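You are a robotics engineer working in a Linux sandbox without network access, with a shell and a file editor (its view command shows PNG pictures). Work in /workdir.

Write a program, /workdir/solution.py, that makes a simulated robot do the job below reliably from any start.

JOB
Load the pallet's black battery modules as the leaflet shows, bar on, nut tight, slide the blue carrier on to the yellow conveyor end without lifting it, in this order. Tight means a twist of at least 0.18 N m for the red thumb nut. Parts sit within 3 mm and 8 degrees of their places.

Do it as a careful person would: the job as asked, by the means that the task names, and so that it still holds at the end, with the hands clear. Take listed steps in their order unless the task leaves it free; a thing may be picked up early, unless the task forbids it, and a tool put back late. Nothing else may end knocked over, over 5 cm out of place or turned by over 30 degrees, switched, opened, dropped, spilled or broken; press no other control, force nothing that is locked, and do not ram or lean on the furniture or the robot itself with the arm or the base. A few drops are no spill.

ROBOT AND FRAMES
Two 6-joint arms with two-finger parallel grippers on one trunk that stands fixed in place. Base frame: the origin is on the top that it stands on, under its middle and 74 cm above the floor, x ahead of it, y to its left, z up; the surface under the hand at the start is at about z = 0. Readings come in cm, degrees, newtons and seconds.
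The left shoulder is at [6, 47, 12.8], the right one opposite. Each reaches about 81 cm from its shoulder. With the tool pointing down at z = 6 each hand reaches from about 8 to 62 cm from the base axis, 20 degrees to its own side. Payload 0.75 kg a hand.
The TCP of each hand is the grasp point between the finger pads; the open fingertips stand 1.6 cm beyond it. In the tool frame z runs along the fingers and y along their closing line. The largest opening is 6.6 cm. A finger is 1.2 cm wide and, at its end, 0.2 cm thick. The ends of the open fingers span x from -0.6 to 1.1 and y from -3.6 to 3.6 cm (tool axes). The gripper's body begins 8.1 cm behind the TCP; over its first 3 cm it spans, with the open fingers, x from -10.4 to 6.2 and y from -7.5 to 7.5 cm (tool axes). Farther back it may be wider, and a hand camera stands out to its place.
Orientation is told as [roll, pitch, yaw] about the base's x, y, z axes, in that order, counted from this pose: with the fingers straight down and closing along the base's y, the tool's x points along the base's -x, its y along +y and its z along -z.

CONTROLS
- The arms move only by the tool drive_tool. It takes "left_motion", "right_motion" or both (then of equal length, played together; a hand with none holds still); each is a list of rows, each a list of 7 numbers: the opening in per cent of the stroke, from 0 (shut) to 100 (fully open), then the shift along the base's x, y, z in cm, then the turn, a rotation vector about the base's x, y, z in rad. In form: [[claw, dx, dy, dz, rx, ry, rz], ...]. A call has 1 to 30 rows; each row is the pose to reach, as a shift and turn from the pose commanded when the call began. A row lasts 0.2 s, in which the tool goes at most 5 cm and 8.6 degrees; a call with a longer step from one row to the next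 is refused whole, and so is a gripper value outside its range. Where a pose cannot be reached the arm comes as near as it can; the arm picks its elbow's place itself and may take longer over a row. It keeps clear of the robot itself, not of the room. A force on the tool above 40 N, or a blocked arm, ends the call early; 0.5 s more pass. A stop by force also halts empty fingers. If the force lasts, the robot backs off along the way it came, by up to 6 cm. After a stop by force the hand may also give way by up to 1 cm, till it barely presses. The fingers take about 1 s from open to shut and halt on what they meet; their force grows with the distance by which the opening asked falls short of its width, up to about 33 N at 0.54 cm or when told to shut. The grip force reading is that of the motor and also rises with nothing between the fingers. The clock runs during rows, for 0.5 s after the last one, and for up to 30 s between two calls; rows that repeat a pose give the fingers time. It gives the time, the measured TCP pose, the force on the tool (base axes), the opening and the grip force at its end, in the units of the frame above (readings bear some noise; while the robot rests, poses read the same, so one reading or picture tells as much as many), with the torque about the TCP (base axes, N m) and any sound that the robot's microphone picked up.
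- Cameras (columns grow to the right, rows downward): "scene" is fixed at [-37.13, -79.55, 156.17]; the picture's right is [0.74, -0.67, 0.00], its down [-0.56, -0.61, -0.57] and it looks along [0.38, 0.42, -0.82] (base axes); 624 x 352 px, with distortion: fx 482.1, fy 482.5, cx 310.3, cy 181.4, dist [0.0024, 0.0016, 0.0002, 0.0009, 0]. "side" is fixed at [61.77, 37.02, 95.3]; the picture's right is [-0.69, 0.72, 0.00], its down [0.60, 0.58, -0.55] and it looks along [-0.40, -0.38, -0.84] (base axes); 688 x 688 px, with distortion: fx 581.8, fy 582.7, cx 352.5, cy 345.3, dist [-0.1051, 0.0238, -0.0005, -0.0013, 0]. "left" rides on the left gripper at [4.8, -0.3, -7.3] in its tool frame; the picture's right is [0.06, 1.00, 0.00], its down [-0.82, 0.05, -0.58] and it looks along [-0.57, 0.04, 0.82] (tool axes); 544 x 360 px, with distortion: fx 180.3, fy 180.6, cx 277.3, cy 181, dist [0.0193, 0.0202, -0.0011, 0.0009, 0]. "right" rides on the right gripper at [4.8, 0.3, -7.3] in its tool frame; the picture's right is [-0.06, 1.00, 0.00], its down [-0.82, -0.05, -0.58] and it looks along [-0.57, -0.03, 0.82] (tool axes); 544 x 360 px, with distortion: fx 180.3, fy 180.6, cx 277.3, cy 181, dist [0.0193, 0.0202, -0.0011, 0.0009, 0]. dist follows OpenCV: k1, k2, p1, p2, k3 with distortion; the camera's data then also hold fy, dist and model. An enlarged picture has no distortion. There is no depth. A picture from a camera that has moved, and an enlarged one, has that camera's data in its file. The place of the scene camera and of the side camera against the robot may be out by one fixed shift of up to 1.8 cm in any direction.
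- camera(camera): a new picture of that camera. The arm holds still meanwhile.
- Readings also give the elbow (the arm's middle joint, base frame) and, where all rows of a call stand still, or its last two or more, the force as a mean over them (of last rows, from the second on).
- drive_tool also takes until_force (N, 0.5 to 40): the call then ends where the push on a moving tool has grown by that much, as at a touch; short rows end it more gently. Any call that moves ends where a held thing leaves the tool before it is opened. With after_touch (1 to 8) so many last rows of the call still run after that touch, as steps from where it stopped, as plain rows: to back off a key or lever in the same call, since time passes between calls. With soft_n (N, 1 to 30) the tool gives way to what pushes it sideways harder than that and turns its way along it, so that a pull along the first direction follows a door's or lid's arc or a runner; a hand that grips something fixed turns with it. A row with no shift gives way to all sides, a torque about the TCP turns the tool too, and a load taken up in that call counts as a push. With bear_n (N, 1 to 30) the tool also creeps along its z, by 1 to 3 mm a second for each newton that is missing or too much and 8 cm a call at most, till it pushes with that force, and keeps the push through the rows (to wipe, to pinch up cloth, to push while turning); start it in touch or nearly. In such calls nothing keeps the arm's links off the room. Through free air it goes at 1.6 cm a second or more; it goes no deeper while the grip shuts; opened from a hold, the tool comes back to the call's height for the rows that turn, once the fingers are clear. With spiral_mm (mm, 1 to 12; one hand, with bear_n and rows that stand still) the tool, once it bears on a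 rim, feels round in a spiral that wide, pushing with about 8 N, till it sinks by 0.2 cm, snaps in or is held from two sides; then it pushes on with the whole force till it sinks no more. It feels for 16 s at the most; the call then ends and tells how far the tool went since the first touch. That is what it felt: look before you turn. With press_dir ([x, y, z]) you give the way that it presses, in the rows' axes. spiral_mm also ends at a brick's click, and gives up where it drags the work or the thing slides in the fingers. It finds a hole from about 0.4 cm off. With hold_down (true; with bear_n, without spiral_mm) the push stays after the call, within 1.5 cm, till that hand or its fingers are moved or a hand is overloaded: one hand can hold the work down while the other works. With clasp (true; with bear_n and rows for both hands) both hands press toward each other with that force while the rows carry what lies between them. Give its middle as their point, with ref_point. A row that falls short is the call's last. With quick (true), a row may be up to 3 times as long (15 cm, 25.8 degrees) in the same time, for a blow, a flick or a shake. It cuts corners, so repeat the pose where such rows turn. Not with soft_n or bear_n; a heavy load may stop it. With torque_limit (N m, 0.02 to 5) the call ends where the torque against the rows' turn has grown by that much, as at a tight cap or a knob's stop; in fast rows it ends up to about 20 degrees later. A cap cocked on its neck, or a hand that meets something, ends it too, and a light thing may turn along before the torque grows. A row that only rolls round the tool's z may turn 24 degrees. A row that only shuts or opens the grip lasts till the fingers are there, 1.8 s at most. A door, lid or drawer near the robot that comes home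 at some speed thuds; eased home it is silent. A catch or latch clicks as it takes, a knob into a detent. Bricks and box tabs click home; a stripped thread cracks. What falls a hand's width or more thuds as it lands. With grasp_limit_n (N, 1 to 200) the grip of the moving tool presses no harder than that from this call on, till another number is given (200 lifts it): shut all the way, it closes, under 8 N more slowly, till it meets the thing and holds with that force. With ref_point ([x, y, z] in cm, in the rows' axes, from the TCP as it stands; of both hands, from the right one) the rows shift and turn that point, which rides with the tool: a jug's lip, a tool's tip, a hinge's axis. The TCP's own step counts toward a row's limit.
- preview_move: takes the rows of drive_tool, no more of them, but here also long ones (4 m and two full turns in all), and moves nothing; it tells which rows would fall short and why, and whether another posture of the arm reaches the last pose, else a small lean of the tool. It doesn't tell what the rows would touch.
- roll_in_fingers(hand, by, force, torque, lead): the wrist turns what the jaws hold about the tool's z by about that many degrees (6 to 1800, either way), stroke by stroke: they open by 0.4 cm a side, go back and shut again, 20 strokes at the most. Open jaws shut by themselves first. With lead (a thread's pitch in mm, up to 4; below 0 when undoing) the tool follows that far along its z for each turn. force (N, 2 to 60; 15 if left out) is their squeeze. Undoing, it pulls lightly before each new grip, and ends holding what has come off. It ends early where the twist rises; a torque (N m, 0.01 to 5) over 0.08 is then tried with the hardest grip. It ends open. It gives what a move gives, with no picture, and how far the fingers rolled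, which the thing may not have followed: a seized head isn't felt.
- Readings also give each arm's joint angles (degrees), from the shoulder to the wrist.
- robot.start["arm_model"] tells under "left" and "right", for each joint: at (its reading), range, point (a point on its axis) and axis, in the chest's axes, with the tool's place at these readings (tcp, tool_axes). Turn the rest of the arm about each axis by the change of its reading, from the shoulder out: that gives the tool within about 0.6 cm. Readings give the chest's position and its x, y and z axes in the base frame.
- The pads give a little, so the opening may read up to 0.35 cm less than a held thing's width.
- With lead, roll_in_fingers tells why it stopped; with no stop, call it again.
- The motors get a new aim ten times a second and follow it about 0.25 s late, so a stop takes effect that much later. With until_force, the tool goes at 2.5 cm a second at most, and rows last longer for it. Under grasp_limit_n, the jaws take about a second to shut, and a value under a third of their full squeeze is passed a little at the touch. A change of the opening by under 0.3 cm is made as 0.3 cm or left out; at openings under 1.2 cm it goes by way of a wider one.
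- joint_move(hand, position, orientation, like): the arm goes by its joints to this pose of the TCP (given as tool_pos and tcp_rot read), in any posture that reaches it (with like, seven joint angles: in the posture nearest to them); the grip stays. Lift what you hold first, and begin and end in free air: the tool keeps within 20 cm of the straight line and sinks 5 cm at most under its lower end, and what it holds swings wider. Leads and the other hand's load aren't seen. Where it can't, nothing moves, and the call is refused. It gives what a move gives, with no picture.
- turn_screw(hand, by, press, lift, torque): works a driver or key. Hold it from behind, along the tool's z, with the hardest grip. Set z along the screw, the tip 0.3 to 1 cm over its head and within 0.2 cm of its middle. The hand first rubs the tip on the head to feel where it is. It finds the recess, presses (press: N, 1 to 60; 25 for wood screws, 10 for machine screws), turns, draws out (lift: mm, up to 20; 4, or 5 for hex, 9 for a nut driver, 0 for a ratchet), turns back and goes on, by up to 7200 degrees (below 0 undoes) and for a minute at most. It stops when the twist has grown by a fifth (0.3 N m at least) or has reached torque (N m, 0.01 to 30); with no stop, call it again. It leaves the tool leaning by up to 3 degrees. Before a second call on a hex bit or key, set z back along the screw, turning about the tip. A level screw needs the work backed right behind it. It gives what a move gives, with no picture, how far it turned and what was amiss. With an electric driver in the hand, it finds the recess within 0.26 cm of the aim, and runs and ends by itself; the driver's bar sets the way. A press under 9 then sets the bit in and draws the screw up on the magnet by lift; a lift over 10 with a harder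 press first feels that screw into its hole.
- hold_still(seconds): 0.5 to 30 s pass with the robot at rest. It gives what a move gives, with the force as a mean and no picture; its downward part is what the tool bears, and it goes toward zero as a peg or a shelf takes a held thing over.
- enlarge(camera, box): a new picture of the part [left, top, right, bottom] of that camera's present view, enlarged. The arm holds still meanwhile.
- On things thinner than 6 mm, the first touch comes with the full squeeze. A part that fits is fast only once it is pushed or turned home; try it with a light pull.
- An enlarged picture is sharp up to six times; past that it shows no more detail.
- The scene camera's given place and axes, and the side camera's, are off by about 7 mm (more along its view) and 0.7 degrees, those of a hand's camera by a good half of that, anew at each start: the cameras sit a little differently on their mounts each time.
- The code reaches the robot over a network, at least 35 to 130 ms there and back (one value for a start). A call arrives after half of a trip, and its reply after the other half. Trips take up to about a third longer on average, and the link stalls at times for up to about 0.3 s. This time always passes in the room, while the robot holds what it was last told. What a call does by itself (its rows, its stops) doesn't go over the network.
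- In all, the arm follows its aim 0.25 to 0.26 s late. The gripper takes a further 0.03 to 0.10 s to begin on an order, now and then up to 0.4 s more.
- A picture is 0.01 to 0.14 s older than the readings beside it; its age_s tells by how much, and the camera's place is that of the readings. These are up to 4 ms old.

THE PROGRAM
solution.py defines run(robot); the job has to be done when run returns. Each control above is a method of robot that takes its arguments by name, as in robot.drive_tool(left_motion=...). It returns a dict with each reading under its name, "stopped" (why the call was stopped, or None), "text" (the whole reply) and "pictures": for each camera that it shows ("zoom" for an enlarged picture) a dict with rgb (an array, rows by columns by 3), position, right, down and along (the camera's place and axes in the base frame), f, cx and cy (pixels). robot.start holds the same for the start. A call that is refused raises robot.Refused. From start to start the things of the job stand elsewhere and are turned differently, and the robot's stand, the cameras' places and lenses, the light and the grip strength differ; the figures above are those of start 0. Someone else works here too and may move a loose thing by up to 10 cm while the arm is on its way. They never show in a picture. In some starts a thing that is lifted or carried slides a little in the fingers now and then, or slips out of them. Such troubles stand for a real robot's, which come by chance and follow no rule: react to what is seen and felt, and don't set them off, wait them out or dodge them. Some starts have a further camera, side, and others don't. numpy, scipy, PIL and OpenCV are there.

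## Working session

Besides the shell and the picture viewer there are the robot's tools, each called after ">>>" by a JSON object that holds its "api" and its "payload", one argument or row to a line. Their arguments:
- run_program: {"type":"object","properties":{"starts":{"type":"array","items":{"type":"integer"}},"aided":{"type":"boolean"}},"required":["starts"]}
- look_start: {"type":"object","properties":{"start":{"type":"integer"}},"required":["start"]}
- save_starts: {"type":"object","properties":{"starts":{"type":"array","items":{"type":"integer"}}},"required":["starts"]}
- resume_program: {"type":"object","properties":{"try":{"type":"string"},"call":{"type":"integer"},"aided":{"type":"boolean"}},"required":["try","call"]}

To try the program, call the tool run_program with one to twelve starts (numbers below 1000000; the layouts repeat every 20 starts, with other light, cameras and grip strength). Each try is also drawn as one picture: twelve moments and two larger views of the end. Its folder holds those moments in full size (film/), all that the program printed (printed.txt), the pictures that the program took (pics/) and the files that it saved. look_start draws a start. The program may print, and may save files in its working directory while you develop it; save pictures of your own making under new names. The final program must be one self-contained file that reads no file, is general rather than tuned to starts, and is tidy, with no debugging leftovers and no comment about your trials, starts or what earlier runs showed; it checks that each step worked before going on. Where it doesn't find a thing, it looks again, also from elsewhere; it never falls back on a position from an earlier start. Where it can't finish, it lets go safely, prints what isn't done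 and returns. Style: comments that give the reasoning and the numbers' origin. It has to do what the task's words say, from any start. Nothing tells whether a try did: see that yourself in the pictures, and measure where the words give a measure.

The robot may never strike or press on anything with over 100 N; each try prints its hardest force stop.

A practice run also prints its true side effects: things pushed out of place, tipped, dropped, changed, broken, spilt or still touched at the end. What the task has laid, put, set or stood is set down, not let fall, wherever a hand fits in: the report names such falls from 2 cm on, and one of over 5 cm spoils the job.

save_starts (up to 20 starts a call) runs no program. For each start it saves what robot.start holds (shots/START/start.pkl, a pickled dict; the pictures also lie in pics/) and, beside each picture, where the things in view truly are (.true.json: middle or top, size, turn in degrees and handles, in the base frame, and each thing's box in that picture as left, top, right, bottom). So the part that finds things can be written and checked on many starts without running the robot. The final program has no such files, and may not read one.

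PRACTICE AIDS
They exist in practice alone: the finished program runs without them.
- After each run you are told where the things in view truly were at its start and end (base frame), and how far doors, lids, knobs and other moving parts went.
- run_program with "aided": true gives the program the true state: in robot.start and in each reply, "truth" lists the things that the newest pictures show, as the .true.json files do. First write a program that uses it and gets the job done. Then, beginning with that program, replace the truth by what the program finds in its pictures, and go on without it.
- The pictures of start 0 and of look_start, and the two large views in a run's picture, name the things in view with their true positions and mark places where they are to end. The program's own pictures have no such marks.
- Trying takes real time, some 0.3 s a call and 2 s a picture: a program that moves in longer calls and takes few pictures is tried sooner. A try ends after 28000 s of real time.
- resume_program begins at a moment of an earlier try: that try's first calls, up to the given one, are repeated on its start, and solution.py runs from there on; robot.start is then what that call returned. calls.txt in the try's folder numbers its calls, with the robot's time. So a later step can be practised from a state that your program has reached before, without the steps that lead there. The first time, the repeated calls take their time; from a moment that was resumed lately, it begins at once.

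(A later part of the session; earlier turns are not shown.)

```bash
cd /workdir && cat src/c_arm.py
```

```text
# ---------------------------------------------------------------------------------------------
# The arms

def finger_points(width, side, length=9.6):
    """Points on a finger: a wedge that grows from its tip to the size given for the body."""
    return np.array([(x, side * (width / 2 + y), TIP_Z - h)
                     for h in np.arange(0, length + 0.01, 0.4)
                     for x in np.linspace(TIP_X[0] - 0.2 * h,
                                          TIP_X[1] + (0.22 if h < 6 else 0.33) * h, 4)
                     for y in (0, 0.2 + 0.43 * h)])


def gripper_points(width):
    """The fingers, and the undersides of their rail, of the front mount and of the camera."""
    rail = [(x, y, -8.1) for x in (-3.5, 0, 3.5) for y in np.linspace(-7.5, 7.5, 11)]
    mount = [(x, y, -8.1) for x in np.linspace(-10.4, 6.2, 12) for y in (-3, 0, 3)]
    camera = [(x, y, -6.2) for x in (3.5, 6.2) for y in (-1.5, 1.5)]
    return np.vstack([finger_points(width, -1), finger_points(width, 1), rail, mount, camera])


def backed_off(grip, distance):
    """A grip, drawn back along the part's axis till the fingertips are that far over its top."""
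    return raised(grip, distance - at(grip, (0, 0, TIP_Z))[2])


def clearance(points, pillars):
    """Least distance of points from upright pillars (x, y, radius, top)."""
    pillars = np.asarray(pillars, float)
    aside = norm(points[:, None, :2] - pillars[:, :2], axis=2) - pillars[:, 2]
    return np.maximum(aside, points[:, None, 2] - pillars[:, 3]).min()


class Arm:
    """One arm. Its poses are true ones: the readings' joint angles plus calibrated offsets."""

    JOINTS = [0, 1, 3, 4, 5, 6]     # the readings list seven angles; the third joint doesn't exist
    # Friction leaves each joint this far behind its command (measured by small steps to and fro).
    BAND = np.radians([0.12, 1.0, 0.45, 0.12, 0.2, 0.16])
    # Gravity bends shoulder and elbow by this much for each cm of lever, and for each N held.
    SAG, LOAD_SAG = np.radians([[0, 0.02, 0.007, 0, 0, 0], [0, 0.0014, 0.0028, 0, 0, 0]])

    def __init__(self, robot, side):
        self.robot, self.side = robot, side
        self.sign = 1 if side == "left" else -1
        model, chest = robot.start["arm_model"][side], np.array(robot.start["chest position"])
        self.zero = np.radians(model["at"])[self.JOINTS]
        self.limits = np.radians(model["range"])[self.JOINTS]
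        self.limits[2, 0] = np.radians(14)      # the elbow is straight at 11 degrees: never flip it
        self.points = np.array(model["point"])[self.JOINTS] + chest
        self.axes = unit(np.array(model["axis"])[self.JOINTS])
        self.tool = frame(Rotation.from_matrix(np.array(model["tool_axes"]).T).as_matrix(),
                          np.array(model["tcp"]) + chest)
        self.offset = np.zeros(6)
        self.slack = np.zeros(6)                # where each joint stands in its friction band
        self.opening = STROKE                   # the opening asked for
        self.pressed = False                    # whether the command lies beyond something touched
        self.unsure = True                      # whether the command is ill known, as after a stop
        self.held, self.in_hand = None, None    # the part held, and its pose in the tool frame
        self.read(robot.start)
        self.command = self.q                   # the joint angles of the pose last commanded
        picture = robot.start["pictures"].get(side) or robot.camera(camera=side)["pictures"][side]
        self.told_mount = inv(self.forward(self.q)) @ told_pose(picture)
        self.mount = self.told_mount
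        self.whole = View(picture, told_pose(picture))

    def forward(self, q, jacobian=False):
        pose, axes, points = np.eye(4), [], []
        for axis, point, angle in zip(self.axes, self.points, q - self.zero):
            axes.append(pose[:3, :3] @ axis)
            points.append(at(pose, point))
            turn = rot(axis * angle)
            pose = pose @ frame(turn, point - turn @ point)
        pose = pose @ self.tool
        if jacobian:
            return pose, np.c_[np.cross(axes, pose[:3, 3] - np.array(points)), axes].T
        return pose

    def inverse(self, pose, q):
        """Joint angles near q for a pose, and by how much they miss it."""
        weights = np.array([1, 1, 1, 20, 20, 20])   # a turn counts as at the 20 cm of the hand
        for _ in range(40):
            now, jac = self.forward(q, jacobian=True)
            miss, jac = gap(now, pose) * weights, jac * weights[:, None]
            if norm(miss) < 1e-3:
                break
            step = np.linalg.solve(jac.T @ jac + np.eye(6) * (0.05 + 2 * norm(miss)), jac.T @ miss)
            q = np.clip(q + step, *self.limits.T)
        return q, norm(miss)

    def stretch(self, pose):
        """From the shoulder to the wrist, 20 cm behind the TCP: 60.6 cm with the elbow straight."""
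        return norm(at(pose, (0, 0, -20)) - self.points[1])

    def may_reach(self, pose):
        """A quick test. Its headings span under 180 degrees, so turns go the right way round."""
        return -126 <= self.sign * heading(pose) <= 51 and self.stretch(pose) < 60.4

    def reaches(self, pose):
        """Whether the pose leaves the elbow and the wrist room for corrections."""
        if not self.may_reach(pose):
            return False
        out = pose[:2, 3] - self.points[1, :2]
        waist = -self.sign * np.degrees(np.arctan2(out[1], out[0]))
        guess = np.radians([waist, 15, 70, 0, 95, waist + self.sign * heading(pose)])
        q, miss = self.inverse(pose, np.clip(guess, *self.limits.T))
        q = np.degrees(q)
        return miss < 0.02 and 27 < q[2] < 168 and 15 < q[4] < 122 and abs(q[5]) < 168

    def drawn_in(self, pose):
        """The pose, moved toward the shoulder as far as it takes to be reached."""
        inward = unit((self.points[1] - pose[:3, 3]) * [1, 1, 0])
        for distance in np.arange(0, 45, 1.5):
            nearer = frame(pose[:3, :3], pose[:3, 3] + inward * distance)
            if self.reaches(nearer):
                return nearer
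        raise Mishap("the arm doesn't reach that far")

    def read(self, reply):
        self.reply = reply
        turn = Rotation.from_euler("xyz", reply[self.side + "_tcp_rot"], degrees=True).as_matrix()
        told = frame(turn @ DOWN, reply[self.side + "_tool_pos"])
        # The pose is told more finely than the joint angles are.
        self.q = self.inverse(told, np.radians(reply[self.side + "_joint angles"])[self.JOINTS])[0]
        self.width = reply[self.side + "_grip_width"]

    @property
    def pose(self):
        return self.forward(self.q + self.offset)

    @property
    def push(self):
        """The upward force on the tool, the joints' friction included."""
        return self.reply[self.side + "_ft_force"][2]

    @property
    def twist(self):
        """The torque against a clockwise roll, the joint's friction included."""
        return self.reply[self.side + "_torque"][2]

    def holding(self, pose):
        """The tool's pose that brings the held part to this one."""
        return pose @ inv(self.in_hand)

    def sag(self, q):
        weight = self.held.weight if self.held else 0
        return self.forward(q, jacobian=True)[1][2] * (self.SAG + weight * self.LOAD_SAG)

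    def send(self, steps, command, **options):
        """Send steps as rows, with the opening asked for; gives why the call stopped, if it did."""
        rows = [[100 * self.opening / STROKE, *map(float, step)] for step in steps]
        self.read(self.robot.drive_tool(**{self.side + "_motion": rows}, **options))
        # A row that is out of reach also ends a call.
        fell_short = next((key for key in self.reply if "out of reach" in key), None)
        stopped = self.reply["stopped"] or fell_short
        self.command = command
        if stopped:     # the command is now where the tool was, which has sunk a little since
            self.command, self.slack, self.unsure = self.q + self.sag(self.q) / 2, np.zeros(6), True
        return stopped

    def drive(self, commands, **options):
        """Go through commanded joint angles, within a row's limits of 5 cm and 8.6 degrees."""
        poses = [self.forward(self.command)]
        for pose in map(self.forward, commands):
            last = poses[-1]
            step = gap(last, pose)
            parts = int(max(norm(step[:3]) / 4.8, norm(step[3:]) / np.radians(8.2))) + 1
            poses += [shifted(last, step * k / parts) for k in range(1, parts + 1)]
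        for first in range(0, len(poses) - 1, 30):
            steps = [gap(poses[first], pose) for pose in poses[first + 1:first + 31]]
            stopped = self.send(steps, commands[-1], **options)
            if self.held and self.width < self.held.width - 0.55:
                self.held = None
                raise Mishap("it slipped out of the fingers")
            if stopped:
                raise Mishap(stopped)

    def roll(self, degrees, **options):
        """Turn the wrist alone, clockwise as seen from above; False if that was stopped."""
        axis = self.forward(self.command)[:3, 2]
        angles = np.radians(np.linspace(0, degrees, int(abs(degrees) / 23) + 2))
        command = self.command - self.sign * angles[-1] * np.eye(6)[5]
        return not self.send([(0, 0, 0, *axis * angle) for angle in angles], command, **options)

    @property
    def wrist(self):
        """The wrist's angle in degrees, counted like roll()."""
        return -self.sign * np.degrees(self.command[5])

    def renew_command(self):
        """Rows count from the command, so after a stop it is set anew, by an absolute move."""
        pose = self.forward(self.command)
        angles = Rotation.from_matrix(pose[:3, :3] @ DOWN).as_euler("xyz", degrees=True)
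        try:
            self.read(self.robot.joint_move(hand=self.side, position=pose[:3, 3].tolist(),
                                            orientation=angles.tolist()))
        except self.robot.Refused:
            return
        self.slack = np.clip(self.command - self.q - self.sag(self.q), -self.BAND, self.BAND)
        self.unsure, self.pressed = False, True

    def move(self, *waypoints, speed=4.0, pressing=False, **options):
        """Go through the waypoints in straight lines, at `speed` cm a row.

        Each joint is commanded ahead by its sag, and by its friction band in the direction in
        which it moves. What these two leave unexplained here still holds after a short step.
        """
        q, slack, start, commands = self.q, self.slack, self.pose, []
        rest = 0 if self.pressed else self.command - q - slack - self.sag(q)
        for goal in waypoints:
            step = gap(start, goal)
            length = max(norm(step[:3]), np.degrees(norm(step[3:])) / 1.8)
            pace = np.ones(int(length / speed) + (2 if length > 0.6 * speed else 1))
            pace[[0, -1]] = 0.5                 # gentle starts and stops keep the corners sharp
            for part in np.cumsum(pace) / pace.sum():
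                ahead, miss = self.inverse(shifted(start, step * part), q + self.offset)
                if miss > 0.1:
                    raise Mishap("the arm doesn't reach that far")
                ahead = ahead - self.offset
                q, slack = ahead, np.clip(slack + 10 * (ahead - q), -self.BAND, self.BAND)
                rest = rest * np.exp(-max(length - 4, 0) / len(pace) / 8)
                commands.append(q + slack + self.sag(q) + rest)
            start = goal
        short = abs(q - self.q).max() < 0.05
        self.slack, self.pressed = slack, pressing
        self.drive(commands + commands[-1:], **options)
        if pressing:
            return
        if norm(gap(start, self.pose)[:3]) > 1.8:       # in free air it ends within 1 cm
            self.pressed = self.unsure = True
            raise Mishap("the hand was held up on its way")
        if short:                               # a joint that stayed put didn't cross its band
            self.slack = np.clip(slack + q - self.q, -self.BAND, self.BAND)

    def settle(self, goal, point=(0, 0, TIP_Z), within=0.06):
        """Correct until a point that rides with the tool is that near its place, sideways."""
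        for _ in range(4):
            miss = at(goal, point) - at(self.pose, point)
            turn = np.degrees(norm(gap(self.pose, goal)[3:]))
            if (norm(miss[:2]) < within and abs(miss[2]) < 0.12 + 2 * within
                    and turn < 0.5 + 4 * within):
                break
            if miss[2] < -0.5 and self.push > 15:
                self.pressed = True
                raise Mishap("something is in the hand's way")
            self.move(goal)

    def press(self, goal, force):
        """Go down to a pose, and command ever deeper until the soft joints push with that force."""
        for depth in (0.35, 0.9, 1.5, 2.2):
            self.move(raised(goal, -depth), speed=1.0, pressing=True)
            if self.push > force:
                break

    def grip(self, opening, force=200):
        self.opening, self.held = min(opening, STROKE), None
        self.drive([self.command] * 3, grasp_limit_n=force)

    def holds(self, width):
        return width - 0.55 < self.width < width + 0.3      # the pads give by up to 0.35 cm

    def look(self, points=None, margin=12, widest=340, past_fingers=True):
        """A picture from the hand: whole, or enlarged to what it holds of these points."""
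        if points is None:
            picture = self.robot.camera(camera=self.side)["pictures"][self.side]
        else:
            size = np.array(self.whole.grey.shape[::-1])
            pixels = np.clip(self.whole.pix(points, self.pose @ self.mount), 0, size)
            low, high = pixels.min(axis=0) - margin, pixels.max(axis=0) + margin
            # Past six times there is no more detail; under 1.6 times rims and grooves blur away.
            half = size / 2 * np.clip(((high - low) / size).max(), 1 / 6, widest / size[0])
            middle = np.clip((low + high) / 2, half, size - half)
            box = [int(round(x)) for x in (*(middle - half), *(middle + half))]
            picture = self.robot.enlarge(camera=self.side, box=box)["pictures"]["zoom"]
        self.q = self.inverse(told_pose(picture) @ inv(self.told_mount), self.q)[0]
        view = View(picture, self.pose @ self.mount)
        for side in (-1, 1) if past_fingers else ():
            view.cover(at(self.pose, finger_points(self.width, side, 7.2)))
        return view


def calibrate(arms, sights, fingers, carrier):
    """Fit the arms' joint offsets and camera mounts, and the carrier's place, to what was seen.

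    sights: (arm, joint readings, carrier in the camera's frame, weight of that fit).
    fingers: for an arm, the tool in the camera's frame, as its fingertips show it.
    """
    # What is known beforehand: offsets of about 2 degrees, mounts off by 4 mm and 0.4 degrees.
    sigma = np.concatenate([np.radians([2] * 6), [0.4] * 3, np.radians([0.4] * 3)])
    floor = spread(0.025, 0.025, 0.06, 0.05)        # what six offsets leave unexplained
    whiten = [np.linalg.cholesky(inv(inv(weight) + floor)).T for *_, weight in sights]
    finger_sigma = np.concatenate([[0.05, 0.04, 0.03], np.radians([1, 1, 0.25])])

    def unpack(x):
        parts = {arm: x[3 + 12 * k:15 + 12 * k] * sigma for k, arm in enumerate(arms)}
        place = frame(about_z(heading(carrier) + x[2]), (*(carrier[:2, 3] + x[:2]), RIM_Z))
        return place, {arm: (p[:6], shifted(arm.told_mount, p[6:])) for arm, p in parts.items()}

    def misses(x):
        place, models = unpack(x)
        rows = [x[:3] / 10, x[3:]]
        for (arm, q, seen, _), scale in zip(sights, whiten):
            offset, mount = models[arm]
            rows.append(scale @ gap(place, arm.forward(q + offset) @ mount @ seen))
        for arm, seen in fingers.items():
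            rows.append(gap(np.eye(4), models[arm][1] @ seen) / finger_sigma)
        return np.concatenate(rows)

    fit = least_squares(misses, np.zeros(3 + 12 * len(arms)))
    fit = least_squares(misses, fit.x, loss="soft_l1", f_scale=2)
    place, models = unpack(fit.x)
    for arm in arms:
        arm.offset, arm.mount = models[arm]
    return place, np.sqrt(np.mean(fit.fun ** 2))
```

```bash
cd /workdir && cat src/d_parts.py src/e_cell.py
```

```text
# ---------------------------------------------------------------------------------------------
# The three kinds of part: how each looks and how it may be held

class Part:
    STANDING = spread(0.5, 0.2, 0.5, 5)     # how well a pose is known before the fit
    HELD = spread(0.5, 0.7, 6, 8)           # a part may have slid in the fingers
    play = 0.9                              # the fingers open this much wider than it is
    turns, symmetry = (0,), (0,)            # yaws that tell it apart, and yaws that don't
    held_turns = (0,)
    least = 0.55                            # share of its edges that has to be in sight ...
    sure = 0.7                              # ... and share of those that has to fit
    widest = 340                            # pixels of the hand's picture that are enlarged at most

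    def __init__(self):
        self.opening = min(self.width + self.play, STROKE)
        self.loose = []                     # poses of those that stand about, not yet fitted
        self.lost = []                      # places where one went missing
        self.source = None                  # where the last one was taken from

    def spot(self, view, expected, reach, cov, turns=(0,), scales=(1,), top=2):
        """Poses of such parts within reach of the expected pose, the best first."""
        images, fits = self.images(view), []
        per_cm = np.clip(view.focus[0] / norm(view.eye(expected)), 4, min(24, 170 / reach))
        starts = scan(view, expected, self.sketch(), reach, per_cm, turns, scales, top, images)
        for start in starts + [expected] * (reach <= 2):
            fit = track(view, start, cov, self.edges(view, start), widths=(8, 5, 3), images=images)
            if fit.share > 0.4:
                edges = self.edges(view, fit.pose)
                fit = track(view, fit.pose, cov, edges, widths=(3, 2, 2), images=images)
                if (fit.share > self.sure and fit.count > self.least * len(edges)
                        and self.check(view, fit.pose)):
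                    fits.append(fit)
        return [self.turned(view, fit.pose) for fit in sorted(fits, key=lambda fit: -fit.count)]

    def mark_lost(self, place):
        self.lost = [old for old in self.lost if apart(old, place) > 5] + [place]

    def span(self):
        """Points that a picture of the held part has to take in."""
        return circle(UP * 0, self.radius + 0.6, 8, 1)[:, :3]

    def images(self, view):
        return [view.grey]

    def check(self, view, pose):
        return True

    def turned(self, view, pose):
        return pose

    def standing(self, view, pose):
        """The pose of a part that stands about; the fit's small tilt is only noise."""
        return levelled(pose)

    def grips(self, source):
        """(cost, the tool's pose in the part's frame), with the pads' middle on the part's axis.

        To a part that is tilted itself, the hand may have to lean more, and either way.
        """
        for lean in self.leans if tilt(source) < 3 else range(-18, 31, 6):
            for yaw in self.yaws:
                axes = tool_axes(yaw, lean)
                for extra, depth in enumerate(self.depths):
                    depth = min(depth, source[2, 3] - 0.3)
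                    place = -UP * depth - axes @ (self.pad, 0, TIP_Z)
                    yield 0.06 * abs(lean) + extra, frame(axes, place)


class Module(Part):
    name = "module"
    width, height, radius, weight = 2 * MODULE_R, MODULE_H, MODULE_R, 2.8
    tops = (TRAY_TOP, MODULE_H, RIM_Z + SEAT_Z)
    sure = 0.83                             # strict, since a foot is round and much like a lid
    LEANING = spread(0.5, 0.8, 7, 5)        # with one edge in a pocket it leans by up to 20 degrees
    # 2.5 cm deep, the fingers' wedge still fits between two modules of a row.
    leans, yaws, depths, pad = (0, 6, 12, 18), range(-180, 180, 6), (2.5,), PAD_X

    def images(self, view):
        """The lid is bluer than the glossy lip round it, and where it glares itself, brighter."""
        return [view.bluish, view.grey]

    def sketch(self):
        return circle(UP * LID_Z, LID_R - 0.02, 40, -1)

    def edges(self, view, pose):
        """The lid's outline; seen at a slant, the lip cuts off some of its near side."""
        edges = circle(UP * LID_Z, LID_R, 72, -1)
        sight = view.eye(pose) - edges[:, :3]
        slant = -(edges[:, 6:9] * sight).sum(1) / abs(sight[:, 2])
        cut = np.clip(slant * (LIP_Z - LID_Z) - (LIP_R - LID_R), 0, 0.3)
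        edges[:, :3] += edges[:, 6:9] * cut[:, None]
        return edges

    def check(self, view, pose):
        """A pocket far below has the size of a lid, but no black lip round it."""
        lip = at(pose, circle(UP * 0, 2.05, 24, 1)[:, :3])
        return is_blue(*sample(view.rgb, view.pix(lip)).T).mean() < 0.5

    def spot_leaning(self, view, place, reach):
        """Lids near a place that may be tilted, and up to a rim's height above the usual ones."""
        tilts = [np.eye(3)] + [rot(0.3 * about_z(turn)[0]) for turn in range(0, 360, 60)]
        starts = [start for top in self.tops
                  for start in scan(view, frame(place=(*place[:2, 3], top + 0.7)), self.sketch(),
                                    reach, 12, top=8, images=self.images(view))]
        return [(start, [start @ frame(axes) for axes in tilts]) for start in starts]

    def borne(self, on_carrier):
        """At the height of the loaded ones, it can stand upright only in a pocket."""
        return norm(on_carrier[:2] - POCKETS, axis=1).min() < 0.8

    def turned(self, view, pose):
        """The pose turned by less than a quarter turn, so that y runs along the lid's rib."""
        angles = np.arange(-90, 90, 1.0)
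        strip = np.stack(np.broadcast_arrays(np.linspace(-0.3, 0.3, 25)[:, None],
                                             np.linspace(-1.35, 1.35, 40), LID_Z + 0.04), axis=-1)
        pixels = view.pix(at(pose, np.array([strip @ about_z(angle).T for angle in angles])))
        # Averaged along the rib's own direction, its two edges stay sharpest.
        score = sum((np.diff(sample(image, pixels).mean(axis=2), axis=1) ** 2).sum(axis=1)
                    for image in self.images(view))
        score = cv2.GaussianBlur(np.tile(score, 3)[None], (0, 0), 1.5)[0, len(angles):-len(angles)]
        return pose @ frame(about_z(angles[np.argmax(score)]))

    def standing(self, view, pose):
        """The rib has two ends, which the label tells apart; else keep to what was known."""
        known = [old for old in self.loose if apart(old, pose) < 1.2]
        ends = [levelled(pose) @ frame(about_z(turn)) for turn in (0, 180)]
        return max(ends, key=lambda end: self.label_vote(view, end)
                   + 1.2 * np.sign(end[:3, 0] @ (known[0] if known else np.eye(4))[:3, 0]))

    def label_vote(self, view, pose):
        """Above 0 where the label is seen at its place, below 0 where that place is seen bare."""
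        angles = np.radians(np.arange(-40, 41, 8))
        out = np.c_[-np.cos(angles), np.sin(angles), 0 * angles]
        sight = view.eye(pose) - MODULE_R * out
        slope = sight[:, :2] / (sight[:, 2:] + 4.4)     # the label is 4.4 cm below the top
        # Seen along the wall, within 4 degrees, the label shrinks to a sliver that tells nothing.
        facing = (slope * out[:, :2]).sum(axis=1) > np.maximum(0.3 * norm(slope, axis=1), 0.07)
        depths = np.array([1.8, 3.9, 4.4, 4.9])         # bare wall, then three times the label
        points = at(pose, MODULE_R * out[:, None] - UP * depths[:, None])
        grey = sample(view.grey, view.pix(points))
        bright = np.median(grey[:, 1:], axis=1) > 1.6 * grey[:, 0]
        # Only from steeply above is it sure that no neighbour, 1.8 cm away, hides the label.
        steep = 4.4 * norm(slope, axis=1) < 1.8
        return np.where(bright, 1, -1 * steep)[facing & view.shows(points).all(axis=1)].sum()


class Fallen(Part):
    """A module that lies or leans. Its frame: at its middle, x level, y along it.

    It may rest on anything, so several views have to agree on its black outline.
    """
    width, height, radius = 2 * MODULE_R, MODULE_H - 1.5, MODULE_H / 2
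    tops = (MODULE_R, TRAY_TOP - MODULE_H + MODULE_R)
    symmetry = (0, 180)
    leans, yaws, depths, pad = (0, 12, -12, 18), (90, -90), (TIP_Z,), PAD_X
    R, HALF = MODULE_R - 0.04, MODULE_H / 2 - 0.1       # as it shows, with its rounded edges
    # The outline: the two lines where the sight grazes it, and half of each end's edge.
    ALONG = np.c_[[*np.linspace(-0.85, 0.85, 6)] * 2 + [-1] * 5 + [1] * 5]
    ROUND = np.radians(np.c_[[-90] * 6 + [90] * 6 + [-60, -30, 0, 30, 60] * 2])
    AXES = np.array([about_z(yaw) @ (0, np.cos(slope), np.sin(slope))
                     for slope in np.radians([0, 22, 45, 67])
                     for yaw in np.arange(0, 360 if slope else 180, 22.5 / np.cos(slope))])

    def contrast(self, views, middles, axes, margin):
        """For many poses at once: how much of the outline, this wide, is black on its inside."""
        total, count, middles, axes = 0, 0, middles[:, None], axes[..., None, :]
        for view in views:
            sight = view.pose[:3, 3] - middles
            ahead = (sight * axes).sum(axis=2, keepdims=True)
            toward = unit(sight - ahead * axes)
            # Of an end that faces the camera, it is the far half that stands against the ground.
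            out = (np.cos(self.ROUND) * toward * np.sign(self.HALF - self.ALONG * ahead)
                   + np.sin(self.ROUND) * np.cross(toward, axes))
            inner, outer = (view.pix(middles + self.ALONG * (self.HALF + step) * axes
                                     + (self.R + step) * out) for step in (-margin, margin))
            free = sample(view.free, inner) * sample(view.free, outer)
            step = np.clip(2 * (sample(view.black, inner) - sample(view.black, outer)), -0.3, 1)
            total, count = total + (step * free).sum(axis=1), count + free.sum(axis=1)
        return total / (count + 15)         # so that a glimpse in one view isn't enough

    def refine(self, views, middle, axis):
        """Follow the best of a shrinking cloud of poses; gives the contrast and the pose."""
        rng = np.random.default_rng(0)
        for margin in np.geomspace(0.8, 0.2, 10):
            middles = middle + rng.normal(0, 0.7 * margin, (200, 3))
            axes = unit(axis + rng.normal(0, 0.2 * margin, (200, 3)))
            best = np.argsort(-self.contrast(views, middles, axes, margin))[:8]
            middle, axis = middles[best].mean(axis=0), unit(axes[best].mean(axis=0))
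        y = axis if axis[2] > 0 else -axis
        x = unit(np.cross(y, UP))
        pose = frame(np.c_[x, y, np.cross(x, y)], middle)
        for height in self.tops:            # on the bench or the tray's floor it can only be level
            if abs(middle[2] - height) < 0.8 and tilt(pose) < 20:
                pose = raised(levelled(pose), height - middle[2])
        return self.contrast(views, middle[None], axis, 0.3)[0], pose

    def find(self, views, place, reach, least):
        """Poses within reach of a place that have at least that contrast, the best first."""
        grid = np.mgrid[-reach:reach:1.25, -reach:reach:1.25, MODULE_R:12:1.5].reshape(3, -1).T
        grid, votes = grid + place[:3, 3] * [1, 1, 0], 0
        for view in views:      # its middle looks black in most views, once the label is closed
            black, pixels = cv2.dilate(view.black, np.ones((15, 15))), view.pix(grid)
            votes = votes + sample(view.free, pixels) * ((sample(black, pixels) > 0.5) - 0.6)
        grid, fits, found = grid[votes > 0], [], []
        if len(grid):
            scores = np.array([self.contrast(views, grid, axis, 0.9) for axis in self.AXES])
            for _ in range(10):
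                axis, k = np.unravel_index(np.argmax(scores), scores.shape)
                fits.append(self.refine(views, grid[k], self.AXES[axis]))
                scores[:, norm(grid - grid[k], axis=1) < 2.5] = -1
        for score, pose in sorted(fits, key=lambda fit: -fit[0]):
            if score > least and all(apart(pose, other) > 2 * MODULE_R for other in found):
                found.append(pose)
        return found

    def groove(self, views, pose):
        """How plainly the groove shows that runs round it 0.95 cm from its foot, taken as at -y."""
        along, depth = np.outer(np.arange(2.2, 3.85, 0.04), (0, -1, 0)), 0
        for view in views:
            toward = unit(view.eye(pose) * [1, 0, 1]) * MODULE_R
            wall = np.array([rot((0, angle, 0)) @ toward for angle in np.linspace(-0.9, 0.9, 40)])
            points = at(pose, wall[:, None] + along)
            grey = np.log(sample(view.grey, view.pix(points)) + 5)
            dip = np.minimum(grey[:, :-10], grey[:, 10:]) - grey[:, 5:-5]   # against 2 mm aside
            depth += np.median(dip * view.shows(points[:, 5:-5]), axis=0).max(initial=0)
        return depth

    def arc(self, pose, grip, pinch):
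        """The tool's poses that pinch it so far from its +y end, and tip it up on the other.

        They go by 15 degrees and end 4 mm inside the true arc, so that the other end stays down.
        """
        edge = np.array([0, -MODULE_H / 2, -MODULE_R])
        lever = np.array([0, MODULE_H - pinch, MODULE_R + 0.2])
        points = [edge + rot((part * np.pi / 2, 0, 0)) @ (lever - (0, 0.4 * part, 0))
                  for part in np.linspace(0, 1, 7)]
        return [pose @ frame(place=point) @ grip for point in points]

    def sweep(self, pose, grip, side):
        """The tool's poses that roll it 3 cm aside, with one fingertip just behind its top."""
        return [pose @ frame(place=(side * aside, 0, TIP_Z + 1.5)) @ grip for aside in (0.9, 4.4)]


class Bar(Part):
    name = "bar"
    width, height, radius, weight = BAR_W, BAR_T, BAR_L / 2, 2.8
    tops = (REST_Z + BAR_T, BAR_T)
    turns, symmetry, least = range(-90, 90, 3), (0, 180), 0.22
    held_turns = range(-6, 7, 3)
    widest = 480                            # only its far end tells if it has swung in the fingers
    # Held at its middle, where it balances and where the fingertips fit between the modules.
    leans, yaws, depths, pad = (0, 6, 12, 18), (-90, 90), (1.3, 0.85), PAD_X
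    HOLE = rectangle(BAR_HOLE / 2, BAR_HOLE / 2, 0, (12, 12), 1)

    def sketch(self):
        return np.vstack([rectangle(BAR_W / 2, BAR_L / 2, 0, (8, 24), -1), self.HOLE[::2]])

    def edges(self, view, pose):
        return np.vstack([rectangle(BAR_W / 2, BAR_L / 2, 0, (16, 50), -1), self.HOLE])

    def check(self, view, pose):
        """Only the hole tells where along the bar the picture is."""
        return track(view, pose, STILL, self.HOLE, widths=(2.5,)).count > 0.5 * len(self.HOLE)


class Nut(Part):
    name = "nut"
    width, height, radius, weight = 2 * NUT_R - 0.05, NUT_H, NUT_R, 0.2
    tops = (REST_Z + NUT_H, NUT_H, RIM_Z + SEAT_Z + BAR_T / 2 + NUT_H)
    symmetry, play = range(-180, 180, 60), 1.5      # nothing stands close to it
    # Held on the tool's own axis, about which the wrist will turn it, and clear of its underside.
    leans, yaws, depths, pad = (0,), range(-180, 180, 10), (NUT_H - 0.5,), 0.0

    def images(self, view):
        return [view.green]     # parts brass from red best

    def sketch(self):
        return np.vstack([circle(UP * 0, BRASS_R, 48, -1), circle(UP * 0, BORE_R, 24, 1)])

    def edges(self, view, pose):
        return self.sketch()

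    def check(self, view, pose):
        ring = sample(view.rgb, view.pix(at(pose, circle(UP * 0, 1.05, 24, 1)[:, :3])))
        return is_red(*ring.T).mean() > 0.5

    def borne(self, on_carrier):
        """It may lie on the modules or the bar; on the stud it isn't loose."""
        return 1 < norm(on_carrier[:2]) < PLATE[1] + 3


# ---------------------------------------------------------------------------------------------
# The work cell: what stands where, and how the hands get about in it

class Cell:
    FREE_Z = RIM_Z + STUD_TOP + TIP_Z + 2.0     # at this height an empty hand clears everything
    # Places from which a hand looks at the carrier to calibrate itself: cm back toward the
    # shoulder, cm aside, height, lean, roll and twist. They differ in every joint.
    STANCES = [(6, 0, 29, 12, 0, 0), (2, 6, 22, 4, -10, 40), (20, 0, 23, 28, 0, 0),
               (3, -6, 23, 16, 12, -25), (0, 0, 22, 0, 0, 10), (10, 5, 27, 20, -12, 25),
               (8, -4, 25, 10, 6, -10)]

    def __init__(self, robot):
        self.robot = robot
        self.arms = self.left, self.right = Arm(robot, "left"), Arm(robot, "right")
        self.carrier = None
        self.module, self.fallen, self.bar, self.nut = Module(), Fallen(), Bar(), Nut()
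        self.loaded = []        # numbers of the filled pockets
        self.pallet = []        # pillars along its edge, which matter only near a fallen module

    def seat(self, pocket, carrier=None):
        carrier = self.carrier if carrier is None else carrier
        return carrier @ frame(place=(*POCKETS[pocket], SEAT_Z))

    def cylinders(self):
        """All that stands up from the bench, as (pose of the top, radius, length)."""
        modules = self.module.loose + [self.seat(pocket) for pocket in self.loaded]
        post = (raised(self.carrier, STUD_TOP), POST_R, STUD_TOP + POCKET_DEPTH)
        return [post] + [(module, MODULE_R, MODULE_H) for module in modules]

    def pillars(self, but):
        """What a hand has to keep clear of, as (x, y, radius, top), but for the thing at a pose."""
        rails = [(*at(self.carrier, (x, y, 0))[:2], 1.0, RAIL_Z)
                 for x in (-RAIL_X, RAIL_X) for y in np.arange(-48, 16, 1.5)]
        things = [(*top[:2, 3], radius, top[2, 3])
                  for top, radius, _ in self.cylinders() if apart(top, but) > 1.5]
        return np.array(rails + [(0, 0, MAST_R, 10)] + self.pallet + things)

    def park(self, arm):
        """Fold an arm up in front of its own shoulder, out of the other's way."""
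        home = frame(DOWN, arm.points[1] * [1, 1, 0] + (19, -6 * arm.sign, 27))
        if apart(arm.pose, home) > 3:
            self.travel(arm, home, self.FREE_Z)

    def travel(self, arm, goal, height):
        """Straight up to the height, across, and straight down, as far as the reach allows."""
        def above(pose):
            high = raised(pose, max(height - pose[2, 3], 0))
            return high if arm.stretch(high) < 60.4 else arm.drawn_in(high)

        if arm.unsure:
            arm.move(above(arm.pose), pressing=True)
            arm.renew_command()
        arm.move(*[above(pose) for pose in (arm.pose, goal) if pose[2, 3] < height - 0.3], goal)

    def go(self, arm, goal, height=FREE_Z):
        self.park(self.right if arm is self.left else self.left)
        self.travel(arm, goal, height)

    def nearer(self, pose):
        """Both arms, the one nearer to a pose first."""
        return sorted(self.arms, key=lambda arm: norm(pose[:3, 3] - arm.points[1]))

    def look_down(self, arm, middle, reach):
        """A picture from above of a strip along a pose's y, `reach` to either side of it.

        The fingers leave a band free whose middle lies 11 degrees off the tool's z, toward them.
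        """
        yaw = arm.sign * ((arm.sign * heading(middle) + 127) % 180 - 127)
        if not arm.held:
            arm.opening = STROKE
        for lean in (0, 6, 12, 18, 24):
            axes, sight = tool_axes(yaw, lean), -tool_axes(yaw, lean + 11)[:, 2]
            camera = middle[:3, 3] + sight * (37.3 - middle[2, 3]) / sight[2]
            pose = frame(axes, camera - axes @ arm.mount[:3, 3])
            pose[0, 3] = max(pose[0, 3], 13)    # farther back, the hand would meet the mast
            if arm.reaches(pose):
                break
        self.go(arm, arm.drawn_in(pose))
        return arm.look(at(middle, rectangle(7, reach, 0, (2, 2), 1)[:, :3]), widest=400)

    def stance(self, arm, point, back, aside, height, lean=0, roll=0, twist=0):
        """A pose from which the hand's camera faces a point."""
        out = unit((point - arm.points[1]) * [1, 1, 0])
        place = point * [1, 1, 0] - back * out + aside * arm.sign * np.cross(out, UP) + height * UP
        yaw = np.degrees(np.arctan2(out[1], out[0])) - arm.sign * twist
        yaw = arm.sign * np.clip(arm.sign * yaw, -120, 45)
        axes = about_z(yaw) @ rot([np.radians(-roll * arm.sign), 0, 0]) @ tool_axes(0, lean)
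        return arm.drawn_in(frame(axes, place))

    def overviews(self, arm, bearings):
        """Whole pictures of the bench: from high up by a hand, then by the fixed cameras."""
        for bearing in bearings:
            point = arm.points[1] + about_z(-arm.sign * bearing)[:, 0] * 32
            self.go(arm, self.stance(arm, point, 0, 0, 32, 15))
            yield arm.look()
        self.park(arm)
        for name in ("side", "scene"):
            if name in self.robot.start["pictures"]:
                picture = self.robot.camera(camera=name)["pictures"][name]
                yield View(picture, told_pose(picture))

    def patches(self, arm, bearings, colour, height, least):
        """Poses of the patches of a colour that have at least that area, from view after view."""
        for view in self.overviews(arm, bearings):
            for area, outline in blobs(view, (35, 0, height), 70, colour)[:3]:
                pose = long_axis_pose(outline, height)
                away = norm(pose[:2, 3] - self.nearer(pose)[0].points[1, :2])
                if area > least and away < 62:      # farther from a shoulder, no hand gets at it
                    yield pose

    def sight_carrier(self, arm, guess, stance, reach):
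        """Fit the carrier's rims as an uncalibrated arm sees them; None if they aren't there."""
        try:
            self.go(arm, self.stance(arm, guess[:3, 3], *stance))
        except Mishap:
            return None
        view = arm.look(at(guess, rectangle(*PLATE, 0, (3, 5), 1)[:, :3]), margin=10 + 3 * reach)
        # Up to 6 degrees of error in the camera's aim make the carrier look 12 % nearer or farther.
        starts = scan(view, guess, rim_edges(20), reach, 8, range(-9, 10, 3),
                      np.linspace(0.88, 1.12, 7), top=4)
        fit = best_of(track(view, start, spread(2, 2, 5, 5), rim_edges(40),
                            widths=(6, 5, 4, 3, 3, 2, 2, 1.5)) for start in starts)
        if fit.share < 0.5 or fit.count < 180:
            return None
        return arm, arm.q, inv(view.pose) @ fit.pose, fit.weight

    def sight_fingers(self, arm):
        """The share of the fingertips' outline that fits, and the tool in the camera's frame."""
        edges = finger_edges(arm.width)
        view = arm.look(at(arm.pose, edges[:, :3]), past_fingers=False)
        # The camera may sit a centimetre off, most along its view, and other edges run beside the
        # outline. So start from many places, in a picture too dim for the edges within a finger.
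        steps = product((-0.45, 0, 0.45), (-0.6, 0, 0.6), np.linspace(-1.4, 1.4, 5))
        starts = [frame(place=view.pose[:3, :3] @ step) @ arm.pose for step in steps]
        fit = best_of(track(view, start, spread(0.7, 0.7, 0.7, 0.7), edges, images=[view.grey / 3],
                            widths=(40, 30, 20, 12, 6, 3, 2, 2)) for start in starts)
        return fit.share, inv(view.pose) @ fit.pose

    def get_ready(self):
        """Find the carrier, and calibrate both arms on it."""
        for arm in self.arms:
            self.park(arm)
        for patch in self.patches(self.left, (65, 85, 40), is_blue, RIM_Z - 1, 60):
            guess = frame(place=(*patch[:2, 3], RIM_Z))     # the conveyor runs across the bench
            first = self.nearer(guess)[0]
            sight = self.sight_carrier(first, guess, self.STANCES[0], 9)
            if sight:
                break
        else:
            raise Trouble("the carrier isn't to be seen")
        sights, fingers = [sight], {}
        self.carrier, _ = calibrate([first], sights, fingers, guess)
        for arm in sorted(self.arms, key=lambda arm: arm is not first):
            best = 0.7      # one finger and the other's front edge make up this share
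            for stance in self.STANCES[arm is first:]:
                known = [sight for sight in sights if sight[0] is arm]
                if len(known) >= 5 and best > 0.9:
                    break
                sight = self.sight_carrier(arm, self.carrier, stance, 3 if known else 6)
                if sight:
                    sights.append(sight)
                    share, seen = self.sight_fingers(arm) if best <= 0.9 else (0, None)
                    if share > best:
                        best, fingers[arm] = share, seen
                    self.carrier, misfit = calibrate(self.arms, sights, fingers, self.carrier)
            if sum(sight[0] is arm for sight in sights) < 3:
                raise Trouble(f"the {arm.side} hand's camera doesn't make out the carrier")
        print(f"Calibrated on {len(sights)} pictures, with a misfit of {misfit:.1f} sigma.")

    def see_carrier(self, view, hiding=()):
        """The carrier's pose in this view, or None. It may have rolled along the conveyor."""
        cov = spread(0.3, 0.15, 0.3, 0.5)
        edges = unhidden(view, self.carrier, rim_edges(60), self.cylinders() + list(hiding))
        edges = edges[view.shows(at(self.carrier, edges[:, :3]))]
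        if len(edges) < 30:
            return None
        starts = [self.carrier] + scan(view, self.carrier, edges, 2.5, 12, top=2)
        fit = best_of(track(view, start, cov, edges, widths=(4, 3, 2, 2, 1.5)) for start in starts)
        if fit.share < 0.5 or fit.count < 25:
            return None
        self.carrier = frame(about_z(heading(fit.pose)), (*fit.pose[:2, 3], RIM_Z))
        return fit.pose

    def see_stud(self, arm):
        """Correct the carrier's place by the end of its stud; False if that isn't there."""
        end = raised(self.carrier, STUD_TOP)
        view = arm.look(at(end, circle(UP * 0, 1.5, 8, 1)[:, :3]))
        flat = circle(UP * 0, STUD_FLAT, 48, 1)
        sketch = np.vstack([flat, circle(UP * (STUD_FLAT - STUD_R), STUD_R, 48, 1)])
        images = [view.grey, -view.grey]        # bright steel may glare or look dull
        for start in scan(view, end, sketch, 0.8, 45, top=2, images=images):
            fit = track(view, start, spread(0.1, 0.03, 0.1, 0.1), flat,
                        widths=(4, 3, 3), images=images)
            if fit.count > 0.72 * len(flat):
                self.carrier = frame(self.carrier[:3, :3], (*fit.pose[:2, 3], RIM_Z))
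                return True
        return False

    def find_again(self):
        """Find the carrier anew from above, by its lids or its empty pockets; gives the picture."""
        empty = [pocket for pocket in range(len(POCKETS)) if pocket not in self.loaded]
        by_lids = len(empty) <= len(self.loaded)
        pockets, height, radius, side = ((self.loaded, SEAT_Z + LID_Z, LID_R, -1) if by_lids
                                         else (empty, 0, RIM_IN, 1))
        rings = np.vstack([circle((*POCKETS[k], height), radius, 32, side) for k in pockets])
        for along in (0, -10, 10):
            middle = self.carrier @ frame(place=(0, along, 0))
            view = self.look_down(self.nearer(middle)[0], raised(middle, height), 14)
            images = self.module.images(view) if by_lids else [view.grey]
            fit = best_of(track(view, start, spread(0.5, 0.3, 0.3, 1), rings,
                                widths=(4, 3, 2, 2), images=images)
                          for start in scan(view, middle, rings, 11, 9, images=images))
            if fit.count > 0.5 * len(rings):
                self.carrier = frame(self.carrier[:3, :3], (*fit.pose[:2, 3], RIM_Z))
                return view
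        raise Trouble("the carrier is no longer to be seen")
```

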